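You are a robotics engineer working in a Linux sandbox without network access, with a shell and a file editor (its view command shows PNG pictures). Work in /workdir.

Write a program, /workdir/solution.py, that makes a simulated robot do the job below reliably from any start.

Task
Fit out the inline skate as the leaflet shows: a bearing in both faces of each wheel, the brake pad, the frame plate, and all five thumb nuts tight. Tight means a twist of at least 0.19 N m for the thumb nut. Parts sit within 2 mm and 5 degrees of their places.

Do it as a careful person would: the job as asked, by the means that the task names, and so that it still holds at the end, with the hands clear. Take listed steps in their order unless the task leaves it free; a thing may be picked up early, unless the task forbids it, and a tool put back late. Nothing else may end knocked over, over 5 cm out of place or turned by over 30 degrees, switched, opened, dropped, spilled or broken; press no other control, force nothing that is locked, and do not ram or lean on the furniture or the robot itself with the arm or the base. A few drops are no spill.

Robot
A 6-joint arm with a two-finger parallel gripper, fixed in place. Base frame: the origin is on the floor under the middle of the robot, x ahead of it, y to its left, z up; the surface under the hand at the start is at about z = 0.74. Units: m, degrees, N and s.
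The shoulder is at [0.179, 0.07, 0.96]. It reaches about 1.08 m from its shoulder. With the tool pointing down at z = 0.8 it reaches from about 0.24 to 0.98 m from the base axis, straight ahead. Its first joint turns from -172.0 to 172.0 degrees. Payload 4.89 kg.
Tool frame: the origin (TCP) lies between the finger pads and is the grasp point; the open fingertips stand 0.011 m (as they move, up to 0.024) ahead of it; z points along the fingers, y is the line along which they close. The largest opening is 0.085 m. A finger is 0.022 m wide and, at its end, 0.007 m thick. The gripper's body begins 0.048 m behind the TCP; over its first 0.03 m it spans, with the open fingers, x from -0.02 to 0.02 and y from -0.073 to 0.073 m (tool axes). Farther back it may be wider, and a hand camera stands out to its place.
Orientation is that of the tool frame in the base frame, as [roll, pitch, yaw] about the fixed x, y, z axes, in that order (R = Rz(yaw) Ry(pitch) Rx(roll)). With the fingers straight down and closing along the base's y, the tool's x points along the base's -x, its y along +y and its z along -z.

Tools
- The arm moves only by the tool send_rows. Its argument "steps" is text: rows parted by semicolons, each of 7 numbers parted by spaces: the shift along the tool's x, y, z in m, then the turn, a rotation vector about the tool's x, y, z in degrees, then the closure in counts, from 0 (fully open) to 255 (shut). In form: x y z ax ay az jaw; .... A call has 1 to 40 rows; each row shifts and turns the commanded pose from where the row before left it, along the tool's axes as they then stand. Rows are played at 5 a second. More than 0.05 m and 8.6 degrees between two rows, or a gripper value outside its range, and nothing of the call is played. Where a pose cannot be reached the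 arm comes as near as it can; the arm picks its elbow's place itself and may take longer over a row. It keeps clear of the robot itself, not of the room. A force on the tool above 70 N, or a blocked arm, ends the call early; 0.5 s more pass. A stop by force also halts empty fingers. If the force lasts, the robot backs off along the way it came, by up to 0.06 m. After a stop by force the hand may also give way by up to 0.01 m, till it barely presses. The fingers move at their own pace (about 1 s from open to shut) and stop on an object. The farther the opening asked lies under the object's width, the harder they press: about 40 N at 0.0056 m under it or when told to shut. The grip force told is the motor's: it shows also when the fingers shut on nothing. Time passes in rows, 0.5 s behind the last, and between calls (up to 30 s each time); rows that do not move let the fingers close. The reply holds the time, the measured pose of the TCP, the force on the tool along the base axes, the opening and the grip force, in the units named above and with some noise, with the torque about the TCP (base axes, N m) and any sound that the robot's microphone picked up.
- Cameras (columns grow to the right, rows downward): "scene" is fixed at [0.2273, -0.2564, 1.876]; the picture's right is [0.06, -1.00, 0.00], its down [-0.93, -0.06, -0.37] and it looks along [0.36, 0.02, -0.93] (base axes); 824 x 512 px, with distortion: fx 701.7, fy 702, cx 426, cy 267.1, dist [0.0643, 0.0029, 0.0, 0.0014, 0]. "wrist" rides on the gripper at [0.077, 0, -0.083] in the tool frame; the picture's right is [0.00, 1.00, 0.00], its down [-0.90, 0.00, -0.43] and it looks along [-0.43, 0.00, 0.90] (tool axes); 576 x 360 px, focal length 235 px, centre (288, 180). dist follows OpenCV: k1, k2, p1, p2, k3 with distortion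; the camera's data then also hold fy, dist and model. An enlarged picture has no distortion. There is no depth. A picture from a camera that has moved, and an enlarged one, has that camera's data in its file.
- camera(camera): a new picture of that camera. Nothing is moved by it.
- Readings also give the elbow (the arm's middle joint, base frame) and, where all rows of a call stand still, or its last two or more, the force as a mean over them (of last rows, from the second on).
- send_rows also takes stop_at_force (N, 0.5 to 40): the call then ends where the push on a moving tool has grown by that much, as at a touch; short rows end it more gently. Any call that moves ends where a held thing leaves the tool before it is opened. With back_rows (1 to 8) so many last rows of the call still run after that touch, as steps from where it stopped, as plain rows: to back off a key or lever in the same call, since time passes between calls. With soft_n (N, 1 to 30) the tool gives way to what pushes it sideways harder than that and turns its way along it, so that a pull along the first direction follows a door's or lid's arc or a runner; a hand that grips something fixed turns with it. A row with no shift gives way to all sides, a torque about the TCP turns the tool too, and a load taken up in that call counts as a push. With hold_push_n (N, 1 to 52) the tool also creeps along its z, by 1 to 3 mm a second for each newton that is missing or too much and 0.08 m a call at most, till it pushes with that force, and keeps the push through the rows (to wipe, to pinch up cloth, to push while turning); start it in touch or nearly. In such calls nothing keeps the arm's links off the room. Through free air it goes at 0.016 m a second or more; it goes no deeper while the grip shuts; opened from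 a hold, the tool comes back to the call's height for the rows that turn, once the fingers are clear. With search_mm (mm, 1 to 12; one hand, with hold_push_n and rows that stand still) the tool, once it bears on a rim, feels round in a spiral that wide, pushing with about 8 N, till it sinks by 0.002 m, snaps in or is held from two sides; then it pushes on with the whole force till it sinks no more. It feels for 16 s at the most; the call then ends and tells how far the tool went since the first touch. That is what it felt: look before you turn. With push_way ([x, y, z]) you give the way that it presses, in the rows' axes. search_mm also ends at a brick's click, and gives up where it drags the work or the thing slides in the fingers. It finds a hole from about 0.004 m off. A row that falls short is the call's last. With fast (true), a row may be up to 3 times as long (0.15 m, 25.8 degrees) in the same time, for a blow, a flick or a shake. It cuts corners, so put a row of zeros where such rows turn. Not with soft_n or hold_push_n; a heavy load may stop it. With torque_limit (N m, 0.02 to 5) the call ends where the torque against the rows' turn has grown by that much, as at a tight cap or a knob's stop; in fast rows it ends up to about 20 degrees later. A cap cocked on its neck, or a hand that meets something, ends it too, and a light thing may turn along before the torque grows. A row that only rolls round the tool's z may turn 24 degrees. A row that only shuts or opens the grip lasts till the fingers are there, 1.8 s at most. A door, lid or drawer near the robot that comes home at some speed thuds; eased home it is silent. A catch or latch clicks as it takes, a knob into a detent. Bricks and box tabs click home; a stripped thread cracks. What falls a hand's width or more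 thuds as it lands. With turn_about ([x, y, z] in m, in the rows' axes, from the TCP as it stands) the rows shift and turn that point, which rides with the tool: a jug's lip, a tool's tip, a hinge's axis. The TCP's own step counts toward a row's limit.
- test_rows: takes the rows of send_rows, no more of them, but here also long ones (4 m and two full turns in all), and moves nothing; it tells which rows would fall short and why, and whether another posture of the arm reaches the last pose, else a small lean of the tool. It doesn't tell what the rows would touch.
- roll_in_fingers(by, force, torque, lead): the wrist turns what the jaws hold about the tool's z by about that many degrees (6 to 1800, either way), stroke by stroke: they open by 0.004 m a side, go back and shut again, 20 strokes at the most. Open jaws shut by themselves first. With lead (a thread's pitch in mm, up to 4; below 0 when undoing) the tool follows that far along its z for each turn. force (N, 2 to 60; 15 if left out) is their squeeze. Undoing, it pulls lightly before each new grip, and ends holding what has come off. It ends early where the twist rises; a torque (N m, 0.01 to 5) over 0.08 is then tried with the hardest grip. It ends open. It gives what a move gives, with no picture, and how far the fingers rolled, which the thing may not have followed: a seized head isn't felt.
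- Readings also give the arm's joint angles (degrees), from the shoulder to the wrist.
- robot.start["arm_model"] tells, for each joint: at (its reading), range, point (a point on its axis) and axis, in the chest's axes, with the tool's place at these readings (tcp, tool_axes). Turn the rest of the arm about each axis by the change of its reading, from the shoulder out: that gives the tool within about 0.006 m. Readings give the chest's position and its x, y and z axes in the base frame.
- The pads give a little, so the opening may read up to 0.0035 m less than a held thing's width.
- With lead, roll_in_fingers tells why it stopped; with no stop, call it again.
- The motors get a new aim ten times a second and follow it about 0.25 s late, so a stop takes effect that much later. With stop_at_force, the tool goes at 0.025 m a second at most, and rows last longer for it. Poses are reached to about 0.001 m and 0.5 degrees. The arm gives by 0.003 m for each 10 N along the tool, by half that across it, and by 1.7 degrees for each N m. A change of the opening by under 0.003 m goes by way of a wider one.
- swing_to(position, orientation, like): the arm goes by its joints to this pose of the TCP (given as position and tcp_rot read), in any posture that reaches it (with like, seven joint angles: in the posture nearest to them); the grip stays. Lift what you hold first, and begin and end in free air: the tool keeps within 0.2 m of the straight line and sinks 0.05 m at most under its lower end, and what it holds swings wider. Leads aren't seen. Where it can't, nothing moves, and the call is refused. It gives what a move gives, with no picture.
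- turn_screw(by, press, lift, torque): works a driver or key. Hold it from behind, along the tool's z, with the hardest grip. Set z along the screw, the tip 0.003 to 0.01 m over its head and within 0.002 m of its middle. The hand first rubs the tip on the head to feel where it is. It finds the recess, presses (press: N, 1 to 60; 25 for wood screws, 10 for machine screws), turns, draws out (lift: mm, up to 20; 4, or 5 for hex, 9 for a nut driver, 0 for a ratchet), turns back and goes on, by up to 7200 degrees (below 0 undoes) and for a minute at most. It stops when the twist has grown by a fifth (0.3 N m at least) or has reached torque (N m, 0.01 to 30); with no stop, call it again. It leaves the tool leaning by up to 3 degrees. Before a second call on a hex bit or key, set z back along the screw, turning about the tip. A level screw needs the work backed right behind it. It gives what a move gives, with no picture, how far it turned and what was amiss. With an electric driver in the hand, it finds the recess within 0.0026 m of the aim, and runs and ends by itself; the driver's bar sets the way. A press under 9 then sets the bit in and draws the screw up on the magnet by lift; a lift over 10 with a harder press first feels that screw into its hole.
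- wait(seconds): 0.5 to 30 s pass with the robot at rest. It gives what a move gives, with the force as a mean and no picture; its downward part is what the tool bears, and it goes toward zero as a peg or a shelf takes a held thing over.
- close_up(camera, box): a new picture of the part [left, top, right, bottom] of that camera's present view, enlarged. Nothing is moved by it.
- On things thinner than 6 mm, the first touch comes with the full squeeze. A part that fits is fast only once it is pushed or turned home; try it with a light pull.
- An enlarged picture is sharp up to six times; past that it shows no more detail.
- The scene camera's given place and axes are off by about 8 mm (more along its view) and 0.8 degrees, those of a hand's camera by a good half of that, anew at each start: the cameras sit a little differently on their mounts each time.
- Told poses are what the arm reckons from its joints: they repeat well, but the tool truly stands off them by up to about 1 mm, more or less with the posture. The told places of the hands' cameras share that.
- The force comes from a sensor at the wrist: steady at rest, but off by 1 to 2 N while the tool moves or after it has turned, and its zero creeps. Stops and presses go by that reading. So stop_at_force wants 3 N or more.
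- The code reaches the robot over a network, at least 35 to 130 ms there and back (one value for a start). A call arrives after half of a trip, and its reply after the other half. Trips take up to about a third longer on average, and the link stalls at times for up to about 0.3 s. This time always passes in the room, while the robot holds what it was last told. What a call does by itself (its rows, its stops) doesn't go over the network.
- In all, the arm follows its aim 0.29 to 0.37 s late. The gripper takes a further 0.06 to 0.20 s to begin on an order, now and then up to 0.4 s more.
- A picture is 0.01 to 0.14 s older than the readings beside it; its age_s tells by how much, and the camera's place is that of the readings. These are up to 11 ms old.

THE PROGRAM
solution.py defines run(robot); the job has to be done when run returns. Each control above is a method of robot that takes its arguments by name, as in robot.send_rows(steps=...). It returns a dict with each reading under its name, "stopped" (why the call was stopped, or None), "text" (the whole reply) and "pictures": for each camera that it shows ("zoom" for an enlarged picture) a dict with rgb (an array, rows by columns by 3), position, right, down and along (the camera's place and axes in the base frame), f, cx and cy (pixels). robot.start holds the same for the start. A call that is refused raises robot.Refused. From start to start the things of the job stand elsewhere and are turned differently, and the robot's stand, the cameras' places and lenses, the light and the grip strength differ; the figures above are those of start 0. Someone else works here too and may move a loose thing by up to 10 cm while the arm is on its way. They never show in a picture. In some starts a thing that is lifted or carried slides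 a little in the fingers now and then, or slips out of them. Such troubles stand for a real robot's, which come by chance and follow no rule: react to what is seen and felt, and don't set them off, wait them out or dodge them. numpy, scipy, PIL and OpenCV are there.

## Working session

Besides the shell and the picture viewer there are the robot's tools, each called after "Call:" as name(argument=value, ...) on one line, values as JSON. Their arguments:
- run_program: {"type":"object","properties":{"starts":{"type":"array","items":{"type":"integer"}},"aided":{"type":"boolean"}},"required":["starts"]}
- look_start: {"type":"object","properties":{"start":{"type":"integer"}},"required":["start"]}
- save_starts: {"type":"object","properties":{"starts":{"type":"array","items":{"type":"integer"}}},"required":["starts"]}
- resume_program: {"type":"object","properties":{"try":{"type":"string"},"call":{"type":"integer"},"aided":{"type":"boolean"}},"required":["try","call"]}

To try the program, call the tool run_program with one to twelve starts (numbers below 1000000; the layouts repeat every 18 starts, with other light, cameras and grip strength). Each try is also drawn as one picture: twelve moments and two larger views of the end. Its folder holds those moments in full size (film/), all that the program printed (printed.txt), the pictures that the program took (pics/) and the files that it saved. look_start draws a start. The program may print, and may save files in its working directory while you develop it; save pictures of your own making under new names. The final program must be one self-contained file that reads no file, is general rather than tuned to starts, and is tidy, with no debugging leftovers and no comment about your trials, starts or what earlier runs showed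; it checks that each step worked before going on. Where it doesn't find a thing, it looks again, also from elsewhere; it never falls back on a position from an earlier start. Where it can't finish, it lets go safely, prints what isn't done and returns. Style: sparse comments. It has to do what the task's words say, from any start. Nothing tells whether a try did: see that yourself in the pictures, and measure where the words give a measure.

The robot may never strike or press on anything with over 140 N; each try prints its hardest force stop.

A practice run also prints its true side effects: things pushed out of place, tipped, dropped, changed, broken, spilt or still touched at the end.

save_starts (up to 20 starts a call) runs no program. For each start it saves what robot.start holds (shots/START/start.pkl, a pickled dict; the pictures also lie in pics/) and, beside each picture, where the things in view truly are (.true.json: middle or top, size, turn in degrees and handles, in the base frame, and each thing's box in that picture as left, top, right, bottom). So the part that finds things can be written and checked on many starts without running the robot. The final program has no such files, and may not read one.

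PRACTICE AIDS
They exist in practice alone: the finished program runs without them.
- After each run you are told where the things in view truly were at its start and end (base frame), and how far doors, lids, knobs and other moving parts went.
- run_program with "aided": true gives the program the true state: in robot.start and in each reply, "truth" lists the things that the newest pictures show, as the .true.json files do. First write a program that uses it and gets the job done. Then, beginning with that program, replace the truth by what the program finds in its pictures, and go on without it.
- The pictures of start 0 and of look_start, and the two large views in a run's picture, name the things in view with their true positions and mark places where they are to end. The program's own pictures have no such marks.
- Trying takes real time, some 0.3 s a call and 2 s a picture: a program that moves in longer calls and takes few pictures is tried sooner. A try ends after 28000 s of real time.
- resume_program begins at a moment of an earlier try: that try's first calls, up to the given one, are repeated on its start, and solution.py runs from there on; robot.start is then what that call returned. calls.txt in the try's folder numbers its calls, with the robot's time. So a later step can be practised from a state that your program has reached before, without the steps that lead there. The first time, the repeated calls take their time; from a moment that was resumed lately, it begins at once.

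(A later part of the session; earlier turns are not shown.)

View /workdir/view/a.png

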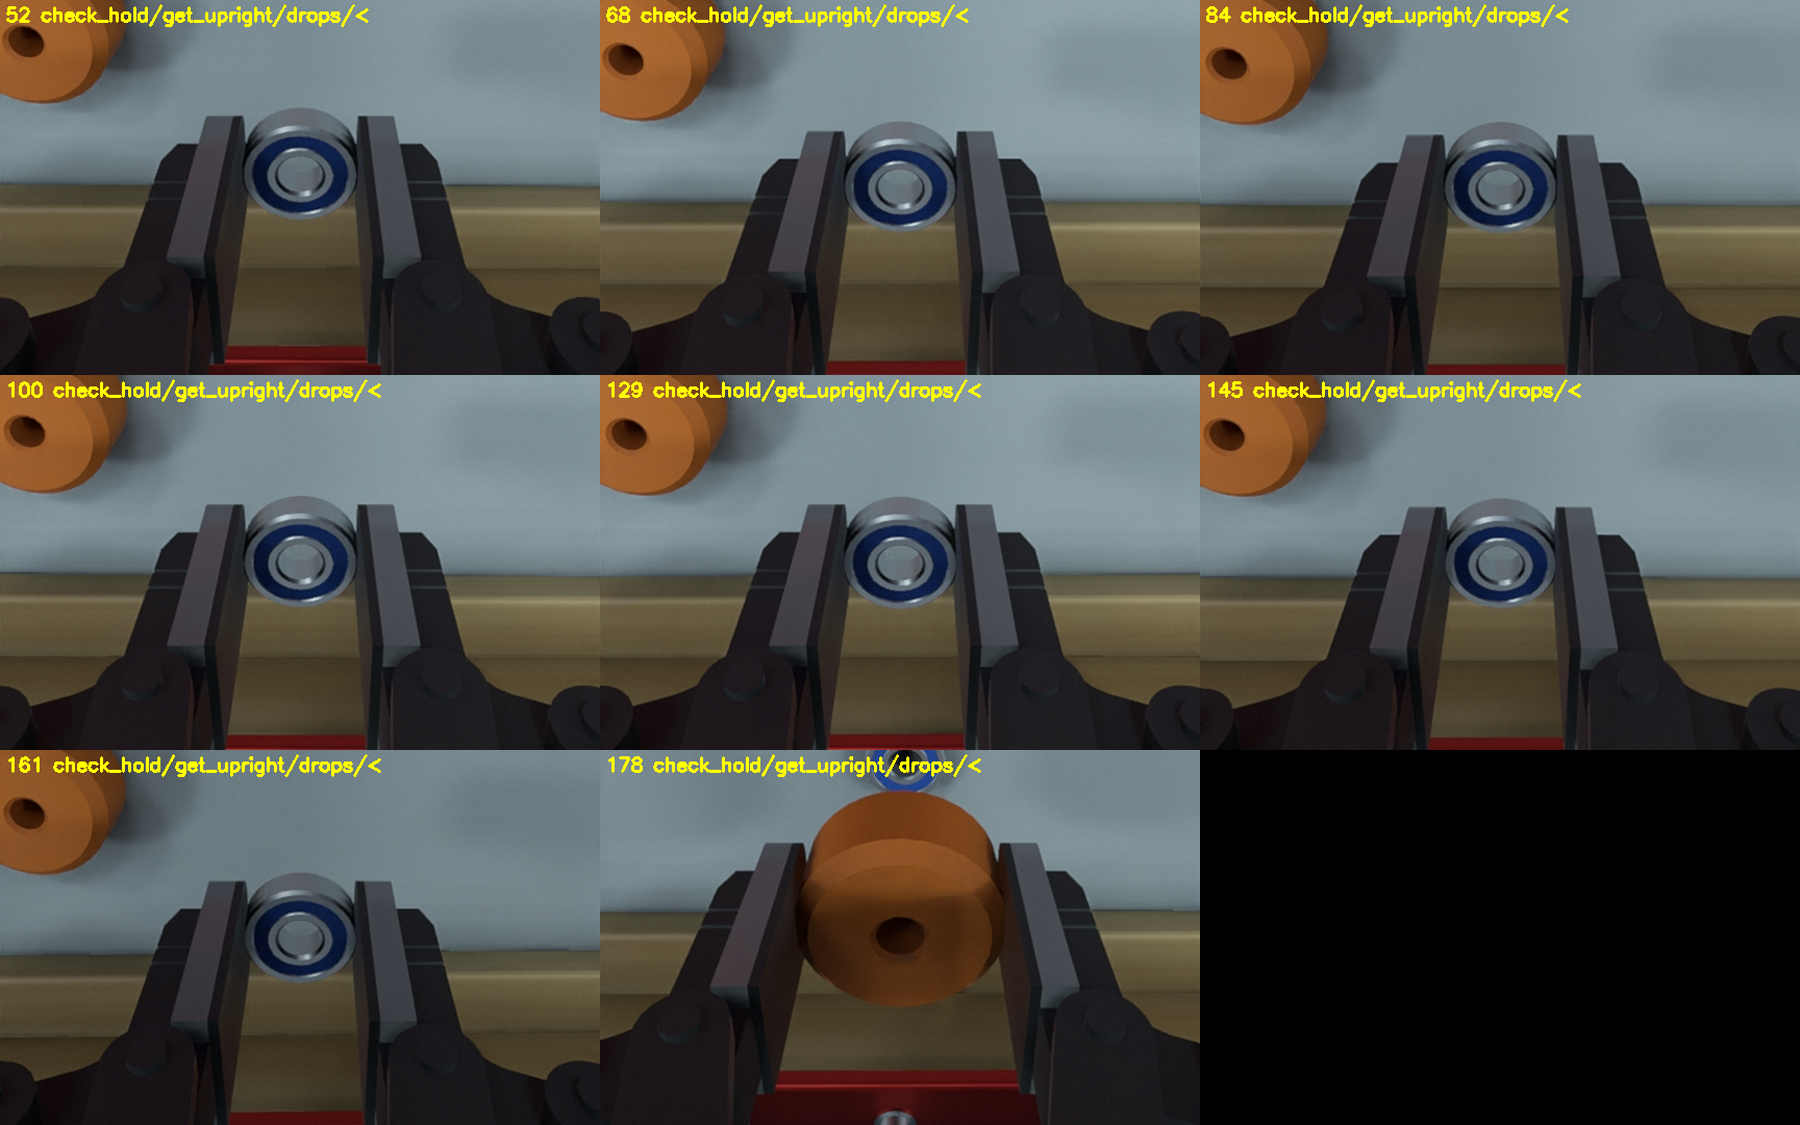

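```bash
cd /workdir && wc -l src/*.py && cat src/a_head.py src/b_view.py
```

```text
  199 src/a_head.py
  346 src/b_view.py
  220 src/c_arm.py
  170 src/d_room.py
  755 src/e_job.py
   41 src/exp1.py
   42 src/exp2.py
   28 src/exp_survey.py
   20 src/x_a.py
   19 src/x_b.py
   56 src/x_test.py
   44 src/z_debug.py
 1940 total
"""Fits out the inline skate: bearings, wheels, brake pad, frame plate and thumb nuts."""
import copy
from dataclasses import dataclass, replace

import cv2
import numpy as np
from scipy import ndimage
from scipy.optimize import least_squares
from scipy.spatial.transform import Rotation

MM = 0.001
UP = np.array([0.0, 0.0, 1.0])

# The robot
FIRST_AXIS = np.array([0.06, 0.0, 0.0])
SHOULDER_HEIGHT = 0.96
WRIST_SIDE, WRIST_LINK, TOOL_LENGTH = 0.129, 0.1, 0.242
EASY_STRETCH, FULL_STRETCH = 0.8, 0.814
MAX_OPENING = 0.0853
FINGER_HALF_WIDTH, FINGER_THICKNESS = 11 * MM, 7 * MM
CAMERA_IN_TOOL = np.array([0.077, 0.0, -0.0825])
CAMERA_AXES = Rotation.from_euler("zy", [90, -25.5], degrees=True).as_matrix()

# The skate's frame: x toward the heel, y toward the boot, z up from the table.
TABLE = 0.74
STUDS = np.array([[-121.5, 0, 0], [-59.5, 0, 0], [2.5, 0, 0], [64.5, 0, 0], [121.5, 8, 0]]) * MM
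BOARD_TOP, PEG_TOP, REST_TOP = np.array([12, 17, 12]) * MM
FRAME_TOP, COLLAR_TOP, WHEEL_TOP, PLATE_TOP, STUD_TIP = np.array([46, 47, 69, 75, 87.5]) * MM
LEVELS = (0, BOARD_TOP, PEG_TOP, FRAME_TOP, WHEEL_TOP, PLATE_TOP)
PLATE_LENGTH, PLATE_WIDTH, PLATE_THICKNESS, PLATE_MIDDLE = np.array([272, 50, 6, 11]) * MM
LEAFLET_FOOT, LEAFLET_SLOPE, LEAFLET_WIDTH, LEAFLET_HEIGHT = 0.197, 0.5, 0.42, 0.275
TABLE_CORNERS = np.array([[-0.555, -0.147], [0.545, 0.385]])
FIXTURES = np.array([                           # lowest corner, highest corner
    [(-167, -35, 0), (155, 192, 12)],           # board
    [(-136, -14, 0), (136, 37, 46)],            # frame
    [(-152, 37, 0), (120, 85, 103)],            # sole and toe
    [(-95, 37, 0), (120, 155, 103)],            # instep
    [(-20, 100, 0), (122, 208, 108)],           # shaft
    [(-2000, 385, 0), (2000, 900, 900)],        # partition
    [(-2000, 100, 0), (-590, 900, 250)],        # the neighbours' benches
    [(580, 100, 0), (2000, 900, 250)]]) * MM
STUD_RADIUS = 4 * MM

LANE_EDGE = -0.046
CARRY_HEIGHTS = (0.045, 0.08, 0.125, 0.2)
LEANS = range(-51, 40, 3)
PLATE_ROLL = 25
NUT_LEAD = 1.25
SEATING_TWIST, TIGHT_TWIST, AIMED_TWIST = 0.19, 0.22, 0.28

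RED = (346, 14)
COLLAR_EDGES = ((5.72 * MM, (1, -1.5, 0)),)
HOLE_EDGES = ((4.15 * MM, (1, -1, 0)),)


@dataclass(frozen=True)
class Kind:
    """A round part. `edges` are circles on its top face, each with the colour mix that rises outward."""
    name: str
    width: float
    height: float
    hues: tuple
    saturation: float
    colour_radius: float
    edges: tuple
    profile: tuple      # its outline as heights and radii, in mm
    squeeze: float      # openings asked to grip it, to let it go and to press on it
    release: float
    astride: float
    tips: float         # fingertips above its underside
    offset: float = 0   # its middle along the tool's x
    yaw: float = 0      # turn of the tool at the stud, to clear sole and neighbours

    @property
    def middle(self):
        """Height of the middle of its rim."""
        widest = max(radius for _, radius in self.profile)
        return np.mean([height for height, radius in self.profile if radius == widest]) * MM

    def reach(self, axis, directions):
        """How far the part extends in each direction from the middle of its underside."""
        heights, radii = np.transpose(self.profile) * MM
        along = (np.asarray(directions) @ axis)[..., None]
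        return (heights * along + radii * np.sqrt(np.clip(1 - along ** 2, 0, 1))).max(-1)


BEARING = Kind("bearing", 22 * MM, 7 * MM, (205, 245), 0.42, 9 * MM,
               ((6.0 * MM, (-1, 0, 1)), (9.1 * MM, (1, 0, -1))), ((0, 11), (7, 11)),
               squeeze=19 * MM, release=30 * MM, astride=12 * MM, tips=-3 * MM)
WHEEL = Kind("wheel", 58 * MM, 22 * MM, (62, 105), 0.45, 29 * MM,
             ((19 * MM, (0, 1, -1)),), ((0, 21), (3, 25.5), (7, 28.3), (11, 29), (15, 28.3), (19, 25.5), (22, 21)),
             squeeze=0, release=62 * MM, astride=24 * MM, tips=6 * MM, offset=-3 * MM, yaw=40)
PAD = Kind("brake pad", 37 * MM, 22 * MM, (12, 35), 0.6, 18.5 * MM,
           ((4.15 * MM, (1, 0, 0)),), ((0, 17), (3, 18.5), (19, 18.5), (22, 17)),
           squeeze=32 * MM, release=43 * MM, astride=14 * MM, tips=6 * MM, yaw=45)
NUT = Kind("thumb nut", 24.5 * MM, 14 * MM, (36, 66), 0.42, 12.3 * MM,
           ((4.4 * MM, (0.5, 0.5, -0.5)), (12.2 * MM, (0, -1, 1))), ((0, 7), (3, 12.2), (14, 12.2)),
           squeeze=21 * MM, release=33 * MM, astride=0, tips=2.5 * MM)
KINDS = (BEARING, WHEEL, PAD, NUT)


@dataclass(frozen=True)
class Seat:
    name: str
    kind: Kind
    stud: int
    top: float      # height of the part's top when it is home
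    floor: float    # height of what lies under the fingertips there


UNDER_PLATE = ([Seat(f"lower bearing {i + 1}", BEARING, i, COLLAR_TOP + BEARING.height, FRAME_TOP) for i in range(4)]
               + [Seat(f"wheel {i + 1}", WHEEL, i, WHEEL_TOP, FRAME_TOP) for i in range(4)]
               + [Seat(f"upper bearing {i + 1}", BEARING, i, WHEEL_TOP, WHEEL_TOP) for i in range(4)]
               + [Seat("brake pad", PAD, 4, WHEEL_TOP, FRAME_TOP)])
OVER_PLATE = [Seat(f"thumb nut {i + 1}", NUT, i, PLATE_TOP + NUT.height + MM, PLATE_TOP) for i in range(5)]


class Trouble(Exception):
    """A step that could not be completed."""


class Slipped(Trouble):
    """The part has left the fingers."""


class OutOfReach(Trouble):
    """No pose both reaches the place and keeps clear of the room."""


def turn(axes, degrees):
    return Rotation.from_euler(axes, degrees, degrees=True).as_matrix()


def heading(degrees):
    angle = np.radians(degrees)
    return np.stack([np.cos(angle), np.sin(angle), np.zeros_like(angle)], -1)


def angle_of(vector):
    return float(np.degrees(np.arctan2(vector[1], vector[0])))


def wrap(degrees):
    return (degrees + 180) % 360 - 180


def at_height(point, z):
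    return np.array([point[0], point[1], z])


def flat_distance(a, b):
    return np.linalg.norm((np.asarray(a) - b)[..., :2], axis=-1)


def down(yaw, lean=0.0):
    """Tool pointing down, the camera looking toward `yaw`; `lean` tips the fingers that way."""
    return turn("z", 180 + yaw) @ turn("x", 180) @ turn("y", -lean)


@dataclass
class Frame:
    origin: np.ndarray
    axes: np.ndarray

    @property
    def yaw(self):
        return angle_of(self.axes[:, 0])

    @property
    def tilt(self):
        return float(np.degrees(np.arccos(np.clip(self.axes[2, 2], -1, 1))))

    def to_base(self, local):
        return self.origin + np.asarray(local) @ self.axes.T

    def to_local(self, points):
        return (np.asarray(points) - self.origin) @ self.axes

    def shifted(self, shift):
        return Frame(self.origin + shift, self.axes)

    def inverse(self):
        return Frame(-self.origin @ self.axes, self.axes.T)

    def __matmul__(self, inner):
        return Frame(self.to_base(inner.origin), self.axes @ inner.axes)

    def degrees_from(self, other):
        return float(np.degrees(Rotation.from_matrix(self.axes.T @ other.axes).magnitude()))


def fit_level_frame(local, points, z):
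    """The level frame that lays `local` on `points` in plan, and the largest misfit."""
    a, b = (np.asarray(p)[:, :2] @ [1, 1j] for p in (local, points))
    spin = np.sum((b - b.mean()) * np.conj(a - a.mean()))
    spin /= abs(spin)
    shift = b.mean() - spin * a.mean()
    frame = Frame(np.array([shift.real, shift.imag, z]), turn("z", np.degrees(np.angle(spin))))
    return frame, float(abs(spin * a + shift - b).max())
def mounted(mount):
    return Frame(mount[:3], Rotation.from_rotvec(mount[3:]).as_matrix())


class View:
    """A wrist picture with its camera. `mount` corrects the told place and axes."""

    def __init__(self, picture, mount):
        self.rgb = np.asarray(picture["rgb"], np.float32)
        u, _, v = np.linalg.svd(np.stack([picture[k] for k in ("right", "down", "along")], 1))
        self.told = Frame(np.array(picture["position"], float), u @ v)
        self.f = picture["f"]
        self.middle = np.array([picture["cx"], picture["cy"]])
        self.set_mount(mount)

    def set_camera(self, camera):
        self.origin, self.axes = camera.origin, camera.axes

    def set_mount(self, mount):
        self.set_camera(self.told @ mounted(mount))

    def within(self, frame):
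        """The same picture, with places counted in `frame`."""
        view = copy.copy(self)
        view.set_camera(frame.inverse() @ Frame(self.origin, self.axes))
        return view

    def project(self, points):
        d = (np.asarray(points) - self.origin) @ self.axes
        return self.middle + self.f * d[..., :2] / np.maximum(d[..., 2:], 1e-6)

    def on_plane(self, pixels, z):
        xy = (np.asarray(pixels, float) - self.middle) / self.f
        ray = np.concatenate([xy, np.ones_like(xy[..., :1])], -1) @ self.axes.T
        return self.origin + ray * (z - self.origin[2]) / ray[..., 2:]

    def in_line(self, point, z):
        """The place at height z that is seen in line with `point`."""
        return self.origin + (point - self.origin) * (z - self.origin[2]) / (point[2] - self.origin[2])

    def sample(self, points):
        """Colours at a 2-D array of points, NaN outside the picture."""
        pixels = np.clip(self.project(points), -1e4, 1e4).astype(np.float32)
        return cv2.remap(self.rgb, pixels, None, cv2.INTER_LINEAR,
                         borderMode=cv2.BORDER_CONSTANT, borderValue=(np.nan,) * 4)


def grid(centre, half, step):
    ticks = np.arange(-round(half / step), round(half / step) + 1) * step
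    return centre + ticks[:, None, None] * heading(0) + ticks[None, :, None] * heading(90)


def coloured(rgb, hues, saturation):
    hue, sat, value = np.moveaxis(cv2.cvtColor(np.nan_to_num(rgb) / 255, cv2.COLOR_RGB2HSV), -1, 0)
    return ((hue - hues[0]) % 360 <= (hues[1] - hues[0]) % 360) & (sat > saturation) & (value > 0.08)


def looks_like(rgb, kind):
    if kind is NUT:
        return coloured(rgb, kind.hues, 0.6) | (coloured(rgb, (42, 70), 0.2) & (rgb[..., 0] > 170))
    return coloured(rgb, kind.hues, kind.saturation)


def warm(rgb):
    """Wood, brass, paint and tyres are warm in colour; the bare table is not."""
    return rgb[..., 0] > 1.12 * rgb[..., 2] + 2


def blobs(mask, points):
    labels, _ = ndimage.label(mask)
    return [points[box][labels[box] == i + 1] for i, box in enumerate(ndimage.find_objects(labels))]


def spots(view, kind, centre, half, step):
    """Places round `centre` where the picture shows a patch or ring of the kind's colour and size."""
    points = grid(centre, half, step)
    mask = ndimage.binary_fill_holes(ndimage.binary_closing(looks_like(view.sample(points), kind), iterations=2))
    found = []
    for blob in blobs(ndimage.binary_opening(mask, iterations=1 if kind is WHEEL else 2), points):
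        outline = cv2.convexHull(blob[:, :2].astype(np.float32))
        area, (middle, extent) = cv2.contourArea(outline), cv2.minEnclosingCircle(outline)
        radius = np.sqrt(area / np.pi) + step / 2
        if 0.65 < radius / kind.colour_radius < 1.65 and extent < 1.5 * radius and len(blob) * step ** 2 > 0.3 * area:
            found.append(at_height(middle, centre[2]))
    return found


def red_bars(view, z, half=0.6):
    """Red rectangles of the plate's size at height z, as level frames at their middles."""
    points = grid(view.on_plane(view.middle, z), half, 2 * MM)
    red = ndimage.binary_fill_holes(ndimage.binary_closing(coloured(view.sample(points), RED, 0.45), iterations=2))
    bars = []
    for blob in blobs(ndimage.binary_opening(red, iterations=3), points):
        middle, (length, width), yaw = cv2.minAreaRect(blob[:, :2].astype(np.float32))
        if length < width:
            length, width, yaw = width, length, yaw + 90
        if 0.25 < length < 0.3 and 0.04 < width < 0.065 and len(blob) * (2 * MM) ** 2 > 0.8 * length * width:
            bars.append(Frame(at_height(middle, z), turn("z", yaw)))
    return bars


def both_ways(bar):
    """The two frames on the row of holes or studs that a red bar may have."""
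    return [Frame(bar.origin - PLATE_MIDDLE * axes[:, 1], axes) for axes in (bar.axes, bar.axes @ turn("z", 180))]


def skate_in(view):
    """The skate's frame: a red bar with the black boot along one side."""
    beside = np.stack(np.meshgrid(np.linspace(-0.08, 0.08, 9), np.linspace(0.05, 0.08, 5), [0.0]), -1)[:, :, 0]
    for bar in red_bars(view, TABLE + FRAME_TOP):
        frames = both_ways(bar)
        shades = [np.median(view.sample(frame.to_base(beside))) for frame in frames]
        if np.isfinite(shades).all() and min(shades) < 0.55 * max(shades):
            frame = frames[int(np.argmin(shades))]
            return Frame(at_height(frame.origin, TABLE), frame.axes)
    return None


def edge_offsets(view, channel, points, outward, window):
    """Where `channel` rises most steeply along `outward` from each point, and how steeply."""
    ticks = np.linspace(-window, window, 41)
    values = view.sample(points[:, None] + outward[:, None] * ticks[None, :, None]) @ channel
    slope = np.gradient(ndimage.gaussian_filter1d(values, 2, axis=1, mode="nearest"), axis=1)
    slope = np.nan_to_num(slope) * np.isfinite(slope).all(1, keepdims=True)
    peak = slope.max(1)
    near = abs(ticks - ticks[slope.argmax(1)][:, None]) < 0.5 * window
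    weight = np.clip(slope - 0.5 * peak[:, None], 0, None) * near
    return (weight @ ticks) / (weight.sum(1) + 1e-9), peak


def robust_solve(design, values, used):
    weights = used * 1.0
    for _ in range(8):
        solution = np.linalg.lstsq(design * weights[:, None], values * weights, rcond=None)[0]
        misfit = values - design @ solution
        spread = 1.5 * np.median(abs(misfit[used])) + 1e-6
        weights = used / (1 + (misfit / (2.5 * spread)) ** 2)
    return solution, spread


@dataclass
class Circle:
    centre: np.ndarray
    scale: float    # seen size over true size
    squash: float   # how much longer it looks along the line of sight than across
    spread: float


def fit_circle(view, centre, edges, oval=False, window=1.5 * MM):
    """Refines concentric level circles."""
    centre = np.array(centre, float)
    true_radii = np.array([radius for radius, _ in edges])
    radii, squash = true_radii.copy(), 0.0
    angles = np.arange(0, 360, 5.0)
    outward = heading(angles)
    lengthwise = np.cos(np.radians(angles - angle_of(centre - view.origin))) ** 2 * oval
    for _ in range(4):
        design, values, used = [], [], []
        for i, (_, channel) in enumerate(edges):
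            rim = centre + (radii[i] * (1 + squash * lengthwise))[:, None] * outward
            offset, peak = edge_offsets(view, np.array(channel), rim, outward, window)
            own = np.tile(np.eye(len(edges))[i], (len(angles), 1))
            design.append(np.c_[outward[:, :2], radii[i] * lengthwise, own])
            values.append(offset)
            used.append(peak > max(0.25 * np.median(peak), 0.3))
        used = np.concatenate(used)
        if used.mean() < 0.65:
            return None
        solution, spread = robust_solve(np.vstack(design), np.concatenate(values), used)
        centre[:2] += solution[:2]
        squash += solution[2]
        radii += solution[3:]
    if spread > 0.45 * MM or abs(radii / true_radii - 1).max() > 0.2:
        return None
    return Circle(centre, radii.sum() / true_radii.sum(), squash, spread)


def match_circle(view, centre, edges, reach, step=0.4 * MM):
    """The place within `reach` of `centre` that looks most like these circles, and how much."""
    size = max(radius for radius, _ in edges) + 2 * MM
    distance = np.linalg.norm(grid(np.zeros(3), size, step), axis=-1)
    points = grid(centre, size + reach, step)
    rgb = view.sample(points)
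    if not np.isfinite(rgb).any():
        return centre, -np.inf
    rgb = np.where(np.isfinite(rgb), rgb, np.nanmean(rgb, (0, 1)))
    score = 0
    for radius, channel in edges:
        kernel = (distance - radius) * np.exp(-((distance - radius) / (0.9 * MM)) ** 2)
        kernel = np.where(kernel > 0, kernel / kernel[kernel > 0].sum(), kernel / -kernel[kernel < 0].sum())
        score += cv2.matchTemplate((rgb @ channel).astype(np.float32), kernel.astype(np.float32), cv2.TM_CCORR)
    best = np.array(np.unravel_index(score.argmax(), score.shape)) + len(distance) // 2
    return points[tuple(best)], float(score.max())


def find_circle(view, guesses, edges, reach, oval=False):
    """The level circles that show best within `reach` of one of the guesses."""
    matches = [match_circle(view, guess, edges, reach) for guess in guesses]
    return fit_circle(view, max(matches, key=lambda match: match[1])[0], edges, oval)


def by_size(view, circle):
    """Where the circle is if its seen size tells its distance."""
    return view.origin + (circle.centre - view.origin) / circle.scale


def shows_boss(view, centre):
    """Whether the nut whose knob's top is at `centre` has its narrow boss up: the right face is plain."""
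    face = centre + heading(np.arange(0, 360, 5.0))[:, None] * np.arange(5.8, 9.8, 0.2)[None, :, None] * MM
    shade = ndimage.gaussian_filter(np.log(view.sample(face)[..., :2].mean(-1) + 5), 1, mode=("wrap", "nearest"))
    return np.percentile(np.ptp(shade, axis=1), 75) > 0.2


def find_face(view, kind, guesses, reach, oval=False):
    """The circles of a part that lies level and the right way up."""
    circle = find_circle(view, guesses, kind.edges, reach, oval)
    return None if circle and kind is NUT and shows_boss(view, circle.centre) else circle


def patches(view, kind, distance):
    """Pixels of each patch that has the kind's colour, and its size at this distance."""
    size = view.f * kind.width / distance
    mask = looks_like(ndimage.gaussian_filter(view.rgb, (1, 1, 0)), kind)
    mask = ndimage.binary_opening(ndimage.binary_fill_holes(ndimage.binary_closing(mask, iterations=3)), iterations=2)
    pixels = np.stack(np.meshgrid(*map(np.arange, mask.shape[::-1])), -1)
    return [patch for patch in blobs(mask, pixels)
            if 0.5 * size < np.ptp(patch, axis=0).max() < 1.9 * size and len(patch) > 0.03 * size ** 2]


def tangent_planes(view, patch):
    """Outward normals of planes through the camera that touch the patch."""
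    ways = heading(np.arange(0, 360, 10.0))[:, :2]
    normals = np.c_[ways, -((patch - view.middle) @ ways.T).max(0) / view.f]
    return normals / np.linalg.norm(normals, axis=1, keepdims=True) @ view.axes.T


def fit_solid(views, kind, guesses):
    """The frame of a part's underside, however it lies, from its outlines seen from several sides."""
    seen = [(view, patches(view, kind, np.linalg.norm(guesses[0] - view.origin))) for view in views]
    seen = [(view, found) for view, found in seen if found]
    if len(seen) < 2:
        return None
    misses = np.array([np.min([np.linalg.norm(view.project(guesses) - patch.mean(0), axis=1) for patch in found], 0)
                       for view, found in seen])
    guess = guesses[misses.sum(0).argmin()]
    planes = [(view.origin, tangent_planes(view, min(found, key=lambda p: np.linalg.norm(p.mean(0) - view.project(guess)))))
              for view, found in seen]

    def frame_of(x):
        axes = turn("yz", x[3:5])
        return Frame(x[:3] * MM - kind.middle * axes[:, 2], axes)

    def misfit(x):
        part, gaps = frame_of(x), []
        axis = part.axes[:, 2]
        for origin, normals in planes:
            shape = kind
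            if kind is BEARING:     # only the seal that faces the camera is coloured
                shape = replace(kind, profile=((kind.height / MM * (axis @ (origin - part.origin) > 0), 9.1),))
            gaps.append(normals @ (part.origin - origin) + shape.reach(axis, normals))
        return np.concatenate(gaps) / MM + x[5]

    starts = [(tilt, way) for tilt in (15, 70, 110, 165)[:4 if kind is NUT else 2] for way in (0, 90, 180, 270)]
    fit = min((least_squares(misfit, [*guess / MM, *start, 0], loss="soft_l1", f_scale=0.3, max_nfev=40) for start in starts),
              key=lambda fit: fit.cost)
    part, middle = frame_of(fit.x), fit.x[:3] * MM
    #D log("   solid", kind.name, len(seen), fit.x[:3], "tilt %.0f way %.0f margin %.2f misfit %.2f" % (part.tilt, angle_of(part.axes[:, 2]), fit.x[5], np.percentile(abs(fit.fun), 80)), truth_near(kind.name, middle))
    if np.percentile(abs(fit.fun), 80) > 1.5 or abs(fit.x[5]) > 2.5:
        return None
    axes = part.axes
    if min(part.tilt, 180 - part.tilt) < 15:
        knob_top = middle + (kind.height - kind.middle) * UP
        axes = turn("x", 180 * (kind is NUT and np.mean([shows_boss(view, knob_top) for view in views]) > 0.5))
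    elif part.tilt > 90 and kind is not NUT:
        axes = axes @ turn("x", 180)
    return Frame(middle - kind.middle * axes[:, 2], axes)


def plates_in(view, z):
    """Frames of the top faces of red bars that show the plate's end holes."""
    def holes(frame):
        return min(match_circle(view.within(frame), hole, HOLE_EDGES, 5 * MM)[1] for hole in STUDS[[0, 4]])

    return [frame for frame in (max(both_ways(bar), key=holes) for bar in red_bars(view, z)) if holes(frame) > 2]


def fit_plate(view, guess):
    """The frame of the plate's top face, from the holes seen near those of the frame `guess`."""
    plate = guess
    for shifts in ((-10, -5, 0, 5, 10), (0,)):
        local = view.within(plate)
        seen = [(hole, find_circle(local, [hole + [x * MM, 0, 0] for x in shifts], HOLE_EDGES, 4 * MM))
                for hole in STUDS[1:4]]
        if not all(circle for _, circle in seen):
            return None
        centres = np.array([circle.centre for _, circle in seen])

        def moved(x):
            return mounted(np.insert(x, 3, 0))

        def misfit(x):
            return (local.on_plane(local.project(moved(x).to_base(STUDS[1:4])), 0) - centres)[:, :2].ravel() / MM

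        fit = least_squares(misfit, np.zeros(5), x_scale=1e-3)
        #D log("   plate fit", fit.x[:3] / MM, np.degrees(fit.x[3:]), fit.fun, [round(c.scale, 3) for _, c in seen])
        if abs(fit.fun).max() > 0.6 or abs(fit.x[2]) > 0.02:
            return None
        plate = plate @ moved(fit.x)
    return plate


def bearings_in(views, z):
    """The bearings at height z, and a row for each sighting: view, bearing, distance by its size, pixel."""
    places, seen = [], []
    for i, view in enumerate(views):
        for spot in spots(view, BEARING, at_height(view.origin, z), 0.25, MM):
            circle = fit_circle(view, spot, BEARING.edges)
            if circle and abs(circle.scale - 1) < 0.1:
                near = [j for j, place in enumerate(places) if flat_distance(place, circle.centre) < 0.028]
                if not near:
                    places.append(circle.centre)
                distance = np.linalg.norm(by_size(view, circle) - view.origin)
                seen.append((i, near[0] if near else len(places) - 1, distance, *view.project(circle.centre)))
    return np.array(places), np.array(seen)


def fit_mount(views, z):
    """The camera's true mounting, from bearings at height z seen from several sides."""
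    def misfit(x):
        points = np.zeros((len(seen), 3))
        for i, view in enumerate(views):
            view.set_mount(x[:6])
            points[which_view == i] = view.on_plane(seen[which_view == i, 3:], z)
        distances = np.linalg.norm(points - np.array([view.origin for view in views])[which_view], axis=1)
        return np.c_[points[:, :2] - x[6:].reshape(-1, 2)[which_bearing], 0.4 * (distances - seen[:, 2])].ravel() / MM

    mount = np.zeros(6)
    for loss in ("soft_l1", "cauchy"):
        places, seen = bearings_in(views, z)
        if len(seen) < 20 or len(set(seen[:, 0])) < len(views) - 1:
            return None
        which_view, which_bearing = seen[:, :2].astype(int).T
        x = least_squares(misfit, np.r_[mount, places[:, :2].ravel()], loss=loss, f_scale=0.2, x_scale=1e-3).x
        mount, error = x[:6], np.percentile(abs(misfit(x)), 80)
        #D log("mount", len(seen), len(places), x[:3] / MM, np.degrees(x[3:6]), error, np.median(misfit(x)[2::3]) / 0.4)
    return mount if error < 0.6 else None
```

```bash
cd /workdir && cat src/c_arm.py
```

```text
def azimuth(point):
    return angle_of(point - FIRST_AXIS)


def arm_plane(point):
    """The direction in which the arm points when the wrist is over `point`."""
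    radius = max(flat_distance(point, FIRST_AXIS), WRIST_SIDE)
    return azimuth(point) - np.degrees(np.arcsin(WRIST_SIDE / radius))


def wrist_joints(pose):
    """The wrist's three joints, from the tool back, and the shoulder."""
    third = pose.to_base([0, 0, -TOOL_LENGTH])
    outward = heading(arm_plane(third))
    lean = np.arctan2(pose.axes[:, 2] @ outward, -pose.axes[2, 2])
    second = third - WRIST_LINK * (np.cos(lean) * outward + np.sin(lean) * UP)
    return third, second, second - WRIST_SIDE * np.cross(UP, outward), at_height(FIRST_AXIS, SHOULDER_HEIGHT)


def stretch(pose):
    """Length that upper arm and forearm must span."""
    _, _, first, shoulder = wrist_joints(pose)
    return float(np.linalg.norm(first - shoulder))


def wrist_roll(pose):
    """Angle of the last joint from the middle of its range."""
    third, second, _, _ = wrist_joints(pose)
    return angle_of((second - third) @ pose.axes)


def within_reach(pose):
    """The pose, drawn toward the robot as far as is needed to reach it."""
    while stretch(pose) > EASY_STRETCH + 5 * MM and flat_distance(pose.origin, FIRST_AXIS) > 0.3:
        pose = pose.shifted(-3 * MM * heading(azimuth(pose.origin)))
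    return pose


def fingertip_length(opening):
    return float(np.interp(opening / MM, [25, 37, 50, 59, 72, 85], [23.2, 22.0, 20.0, 18.4, 15.0, 10.3])) * MM


def finger_balls(pose, opening):
    """The fingers as rows of x, y, z, radius."""
    half, tip = opening / MM / 2, fingertip_length(opening) / MM
    balls = np.array([ball for side in (-1, 1) for ball in (
        (-7, side * (half + 4), tip - 4, 4), (0, side * (half + 4), tip - 4, 4), (7, side * (half + 4), tip - 4, 4),
        (0, side * (half + 4), tip - 22, 11), (0, side * (half + 12), tip - 52, 18))]) * MM
    return np.c_[pose.to_base(balls[:, :3]), balls[:, 3]]


def fingertip_corners(opening):
    """The outer corners of the fingertips, in the tool's frame."""
    return np.array([(x * FINGER_HALF_WIDTH, y * (opening / 2 + FINGER_THICKNESS), fingertip_length(opening))
                     for x in (-1, 1) for y in (-1, 1)])


def body_balls(pose):
    """Gripper body, camera, wrist and forearm as rows of x, y, z, radius."""
    balls = np.array([(0, -53, -60, 20), (0, 53, -60, 20), (0, 0, -100, 38), (0, 0, -140, 40), (0, 0, -190, 42),
                      (0, 0, -255, 50), (82, 0, -96, 20), (-38, 0, -100, 26)]) * MM
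    _, second, first, shoulder = wrist_joints(pose)
    links = [second, (first + second) / 2, first] + [first + t * (shoulder - first) for t in (0.08, 0.16, 0.24, 0.32)]
    return np.r_[np.c_[pose.to_base(balls[:, :3]), balls[:, 3]], np.c_[links, [0.055] * 3 + [0.04] * 4]]


@dataclass
class Hand:
    opening: float
    load: np.ndarray = None     # balls in the tool's frame

    def balls(self, pose):
        fingers = finger_balls(pose, self.opening)
        return fingers if self.load is None else np.r_[fingers, np.c_[pose.to_base(self.load[:, :3]), self.load[:, 3]]]


def poses_between(start, end, step):
    """Even steps from one pose to another, turning the way that the last joint can go."""
    yaw0, yaw1 = (arm_plane(p.origin) + wrap(p.yaw + 180 - arm_plane(p.origin)) for p in (start, end))
    if start.degrees_from(end) < 10:
        yaw1 = yaw0 + wrap(yaw1 - yaw0)
    tilt = turn("z", -yaw0) @ start.axes
    swing = Rotation.from_matrix(tilt.T @ turn("z", -yaw1) @ end.axes).as_rotvec()
    shift, degrees = end.origin - start.origin, abs(yaw1 - yaw0) + np.degrees(np.linalg.norm(swing))
    count = int(max(1, np.ceil(np.linalg.norm(shift) / step), np.ceil(degrees / 8.4)))
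    return [Frame(start.origin + t * shift,
                  turn("z", yaw0 + t * (yaw1 - yaw0)) @ tilt @ Rotation.from_rotvec(t * swing).as_matrix())
            for t in np.arange(1, count + 1) / count]


def viewpoint(target, yaw, height, slant=0.0, lean=0.0):
    """Tool pose whose camera sees `target` from `height` above it, `slant` degrees off the vertical."""
    axes = down(yaw, lean)
    camera = target + height * (UP - np.tan(np.radians(slant)) * heading(yaw))
    return Frame(camera - axes @ CAMERA_IN_TOOL, axes)


class Arm:
    """Moves the tool to poses in the base frame and takes wrist pictures."""

    def __init__(self, robot):
        self.robot = robot
        self.lens = View(robot.start["pictures"]["wrist"], np.zeros(6))
        self.mount = np.zeros(6)
        self.biases = [np.zeros(3)]
        self.jaw = 0
        self.adopt(robot.start)

    def read(self, reply):
        self.reply = reply
        self.pose = Frame(np.array(reply["position"]) - np.mean(self.biases, 0), turn("xyz", reply["tcp_rot"]))
        self.opening = reply["opening"]

    def adopt(self, reply):
        """Takes the measured pose as the one that the next rows start from."""
        self.read(reply)
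        self.aim = self.pose

    def misses(self, pose):
        return float(np.linalg.norm(self.pose.origin - pose.origin)) + self.pose.degrees_from(pose) * MM

    def row(self, shift=(0, 0, 0), spin=(0, 0, 0)):
        return " ".join(f"{v:.6f}" for v in (*shift, *spin)) + f" {self.jaw}"

    def rows_to(self, goal, step):
        rows = []
        for pose in poses_between(self.aim, goal, step):
            change = self.aim.inverse() @ pose
            rows.append(self.row(change.origin, Rotation.from_matrix(change.axes).as_rotvec(degrees=True)))
            self.aim = pose
        return rows

    def play(self, rows, **limits):
        """Plays rows; False if they were cut short."""
        for first in range(0, len(rows), 40):
            self.read(self.robot.send_rows(steps="; ".join(rows[first:first + 40]), **limits))
            #D trace(self, rows, limits)
            if self.reply["stopped"]:
                self.adopt(self.reply)
                return False
        return True

    def move(self, *poses, step=0.045):
        """Free move through the poses; what the tool lacks at the end is made up in the next move."""
        done = self.play([row for pose in poses for row in self.rows_to(pose, step)] + [self.row()] * 3)
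        self.adopt(self.reply)
        return done

    def settle_at(self, pose):
        for _ in range(4):
            self.move(pose, step=0.01)
            if flat_distance(self.pose.origin, pose.origin) < 0.35 * MM and self.pose.degrees_from(pose) < 0.25:
                break

    def feel(self, pose, force=6, step=4 * MM):
        """Guarded move; True if it met something."""
        return not self.play(self.rows_to(pose, step), stop_at_force=force)

    def wipe(self, pose, force):
        """Level move that keeps pressing down."""
        downward = [round(float(v), 4) for v in -self.aim.axes[2]]
        self.play([self.row()] * 3 + self.rows_to(pose, 4 * MM), hold_push_n=force, push_way=downward)
        self.adopt(self.reply)

    def back_off(self, distance):
        self.move(within_reach(self.aim.shifted(-distance * self.aim.axes[:, 2])), step=0.015)

    def set_opening(self, width):
        """Sets the opening for the rows to come."""
        self.jaw = int(np.clip(round(255 * (1 - width / MAX_OPENING)), 0, 255))

    def grip(self, width):
        self.set_opening(width)
        self.play([self.row()] * 3)

    @property
    def asked_opening(self):
        return MAX_OPENING * (1 - self.jaw / 255)

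    def holds(self, width):
        return max(width - 5 * MM, self.asked_opening + MM) < self.opening < width + 2.5 * MM

    def roll(self, degrees):
        """Screws down what stands between the fingers; True once it resists."""
        self.adopt(self.robot.roll_in_fingers(by=degrees, force=15, torque=SEATING_TWIST, lead=NUT_LEAD))
        #D trace(self, [], "roll")
        self.set_opening(self.opening)
        return "rose to the torque" in self.reply["text"]

    def spin(self, degrees):
        """Turns the downward tool about its own axis; the twist that the wrist then reads."""
        count = int(abs(degrees) // 20) + 1
        self.play([self.row(spin=(0, 0, degrees / count))] * count)
        self.adopt(self.reply)
        return self.reply["moment"][2]

    def tighten(self):
        """Turns the nut between the open fingers in small steps; the greatest twist that it bore."""
        opening, twists = self.asked_opening, []
        self.spin(wrist_roll(self.pose) - 50)
        idle = np.mean([self.spin(4) for _ in range(3)][1:])
        self.grip(0)
        while len(twists) < 25 and max(twists, default=idle) < idle + AIMED_TWIST:
            twists.append(self.spin(3))
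        self.grip(opening)
        #D log("TWIST", np.array(twists) - idle, "idle %.2f" % idle)
        return max(twists) - max(idle, np.mean([self.spin(2) for _ in range(2)]))

    def look(self, target=None, zoom=1.0):
        """Wrist picture, enlarged round `target` if that is given."""
        if target is None:
            view = View(self.robot.camera(camera="wrist")["pictures"]["wrist"], self.mount)
        else:
            self.lens.set_camera(self.pose @ Frame(CAMERA_IN_TOOL, CAMERA_AXES) @ mounted(self.mount))
            whole = np.array(self.lens.rgb.shape[1::-1])
            corner = np.clip(self.lens.project(target) - whole / zoom / 2, 0, whole - whole / zoom)
            box = [int(round(v)) for v in (*corner, *(corner + whole / zoom))]
            view = View(self.robot.close_up(camera="wrist", box=box)["pictures"]["zoom"], self.mount)
        self.biases.append(self.reply["position"] + self.pose.axes @ CAMERA_IN_TOOL - view.told.origin)
        return view
```

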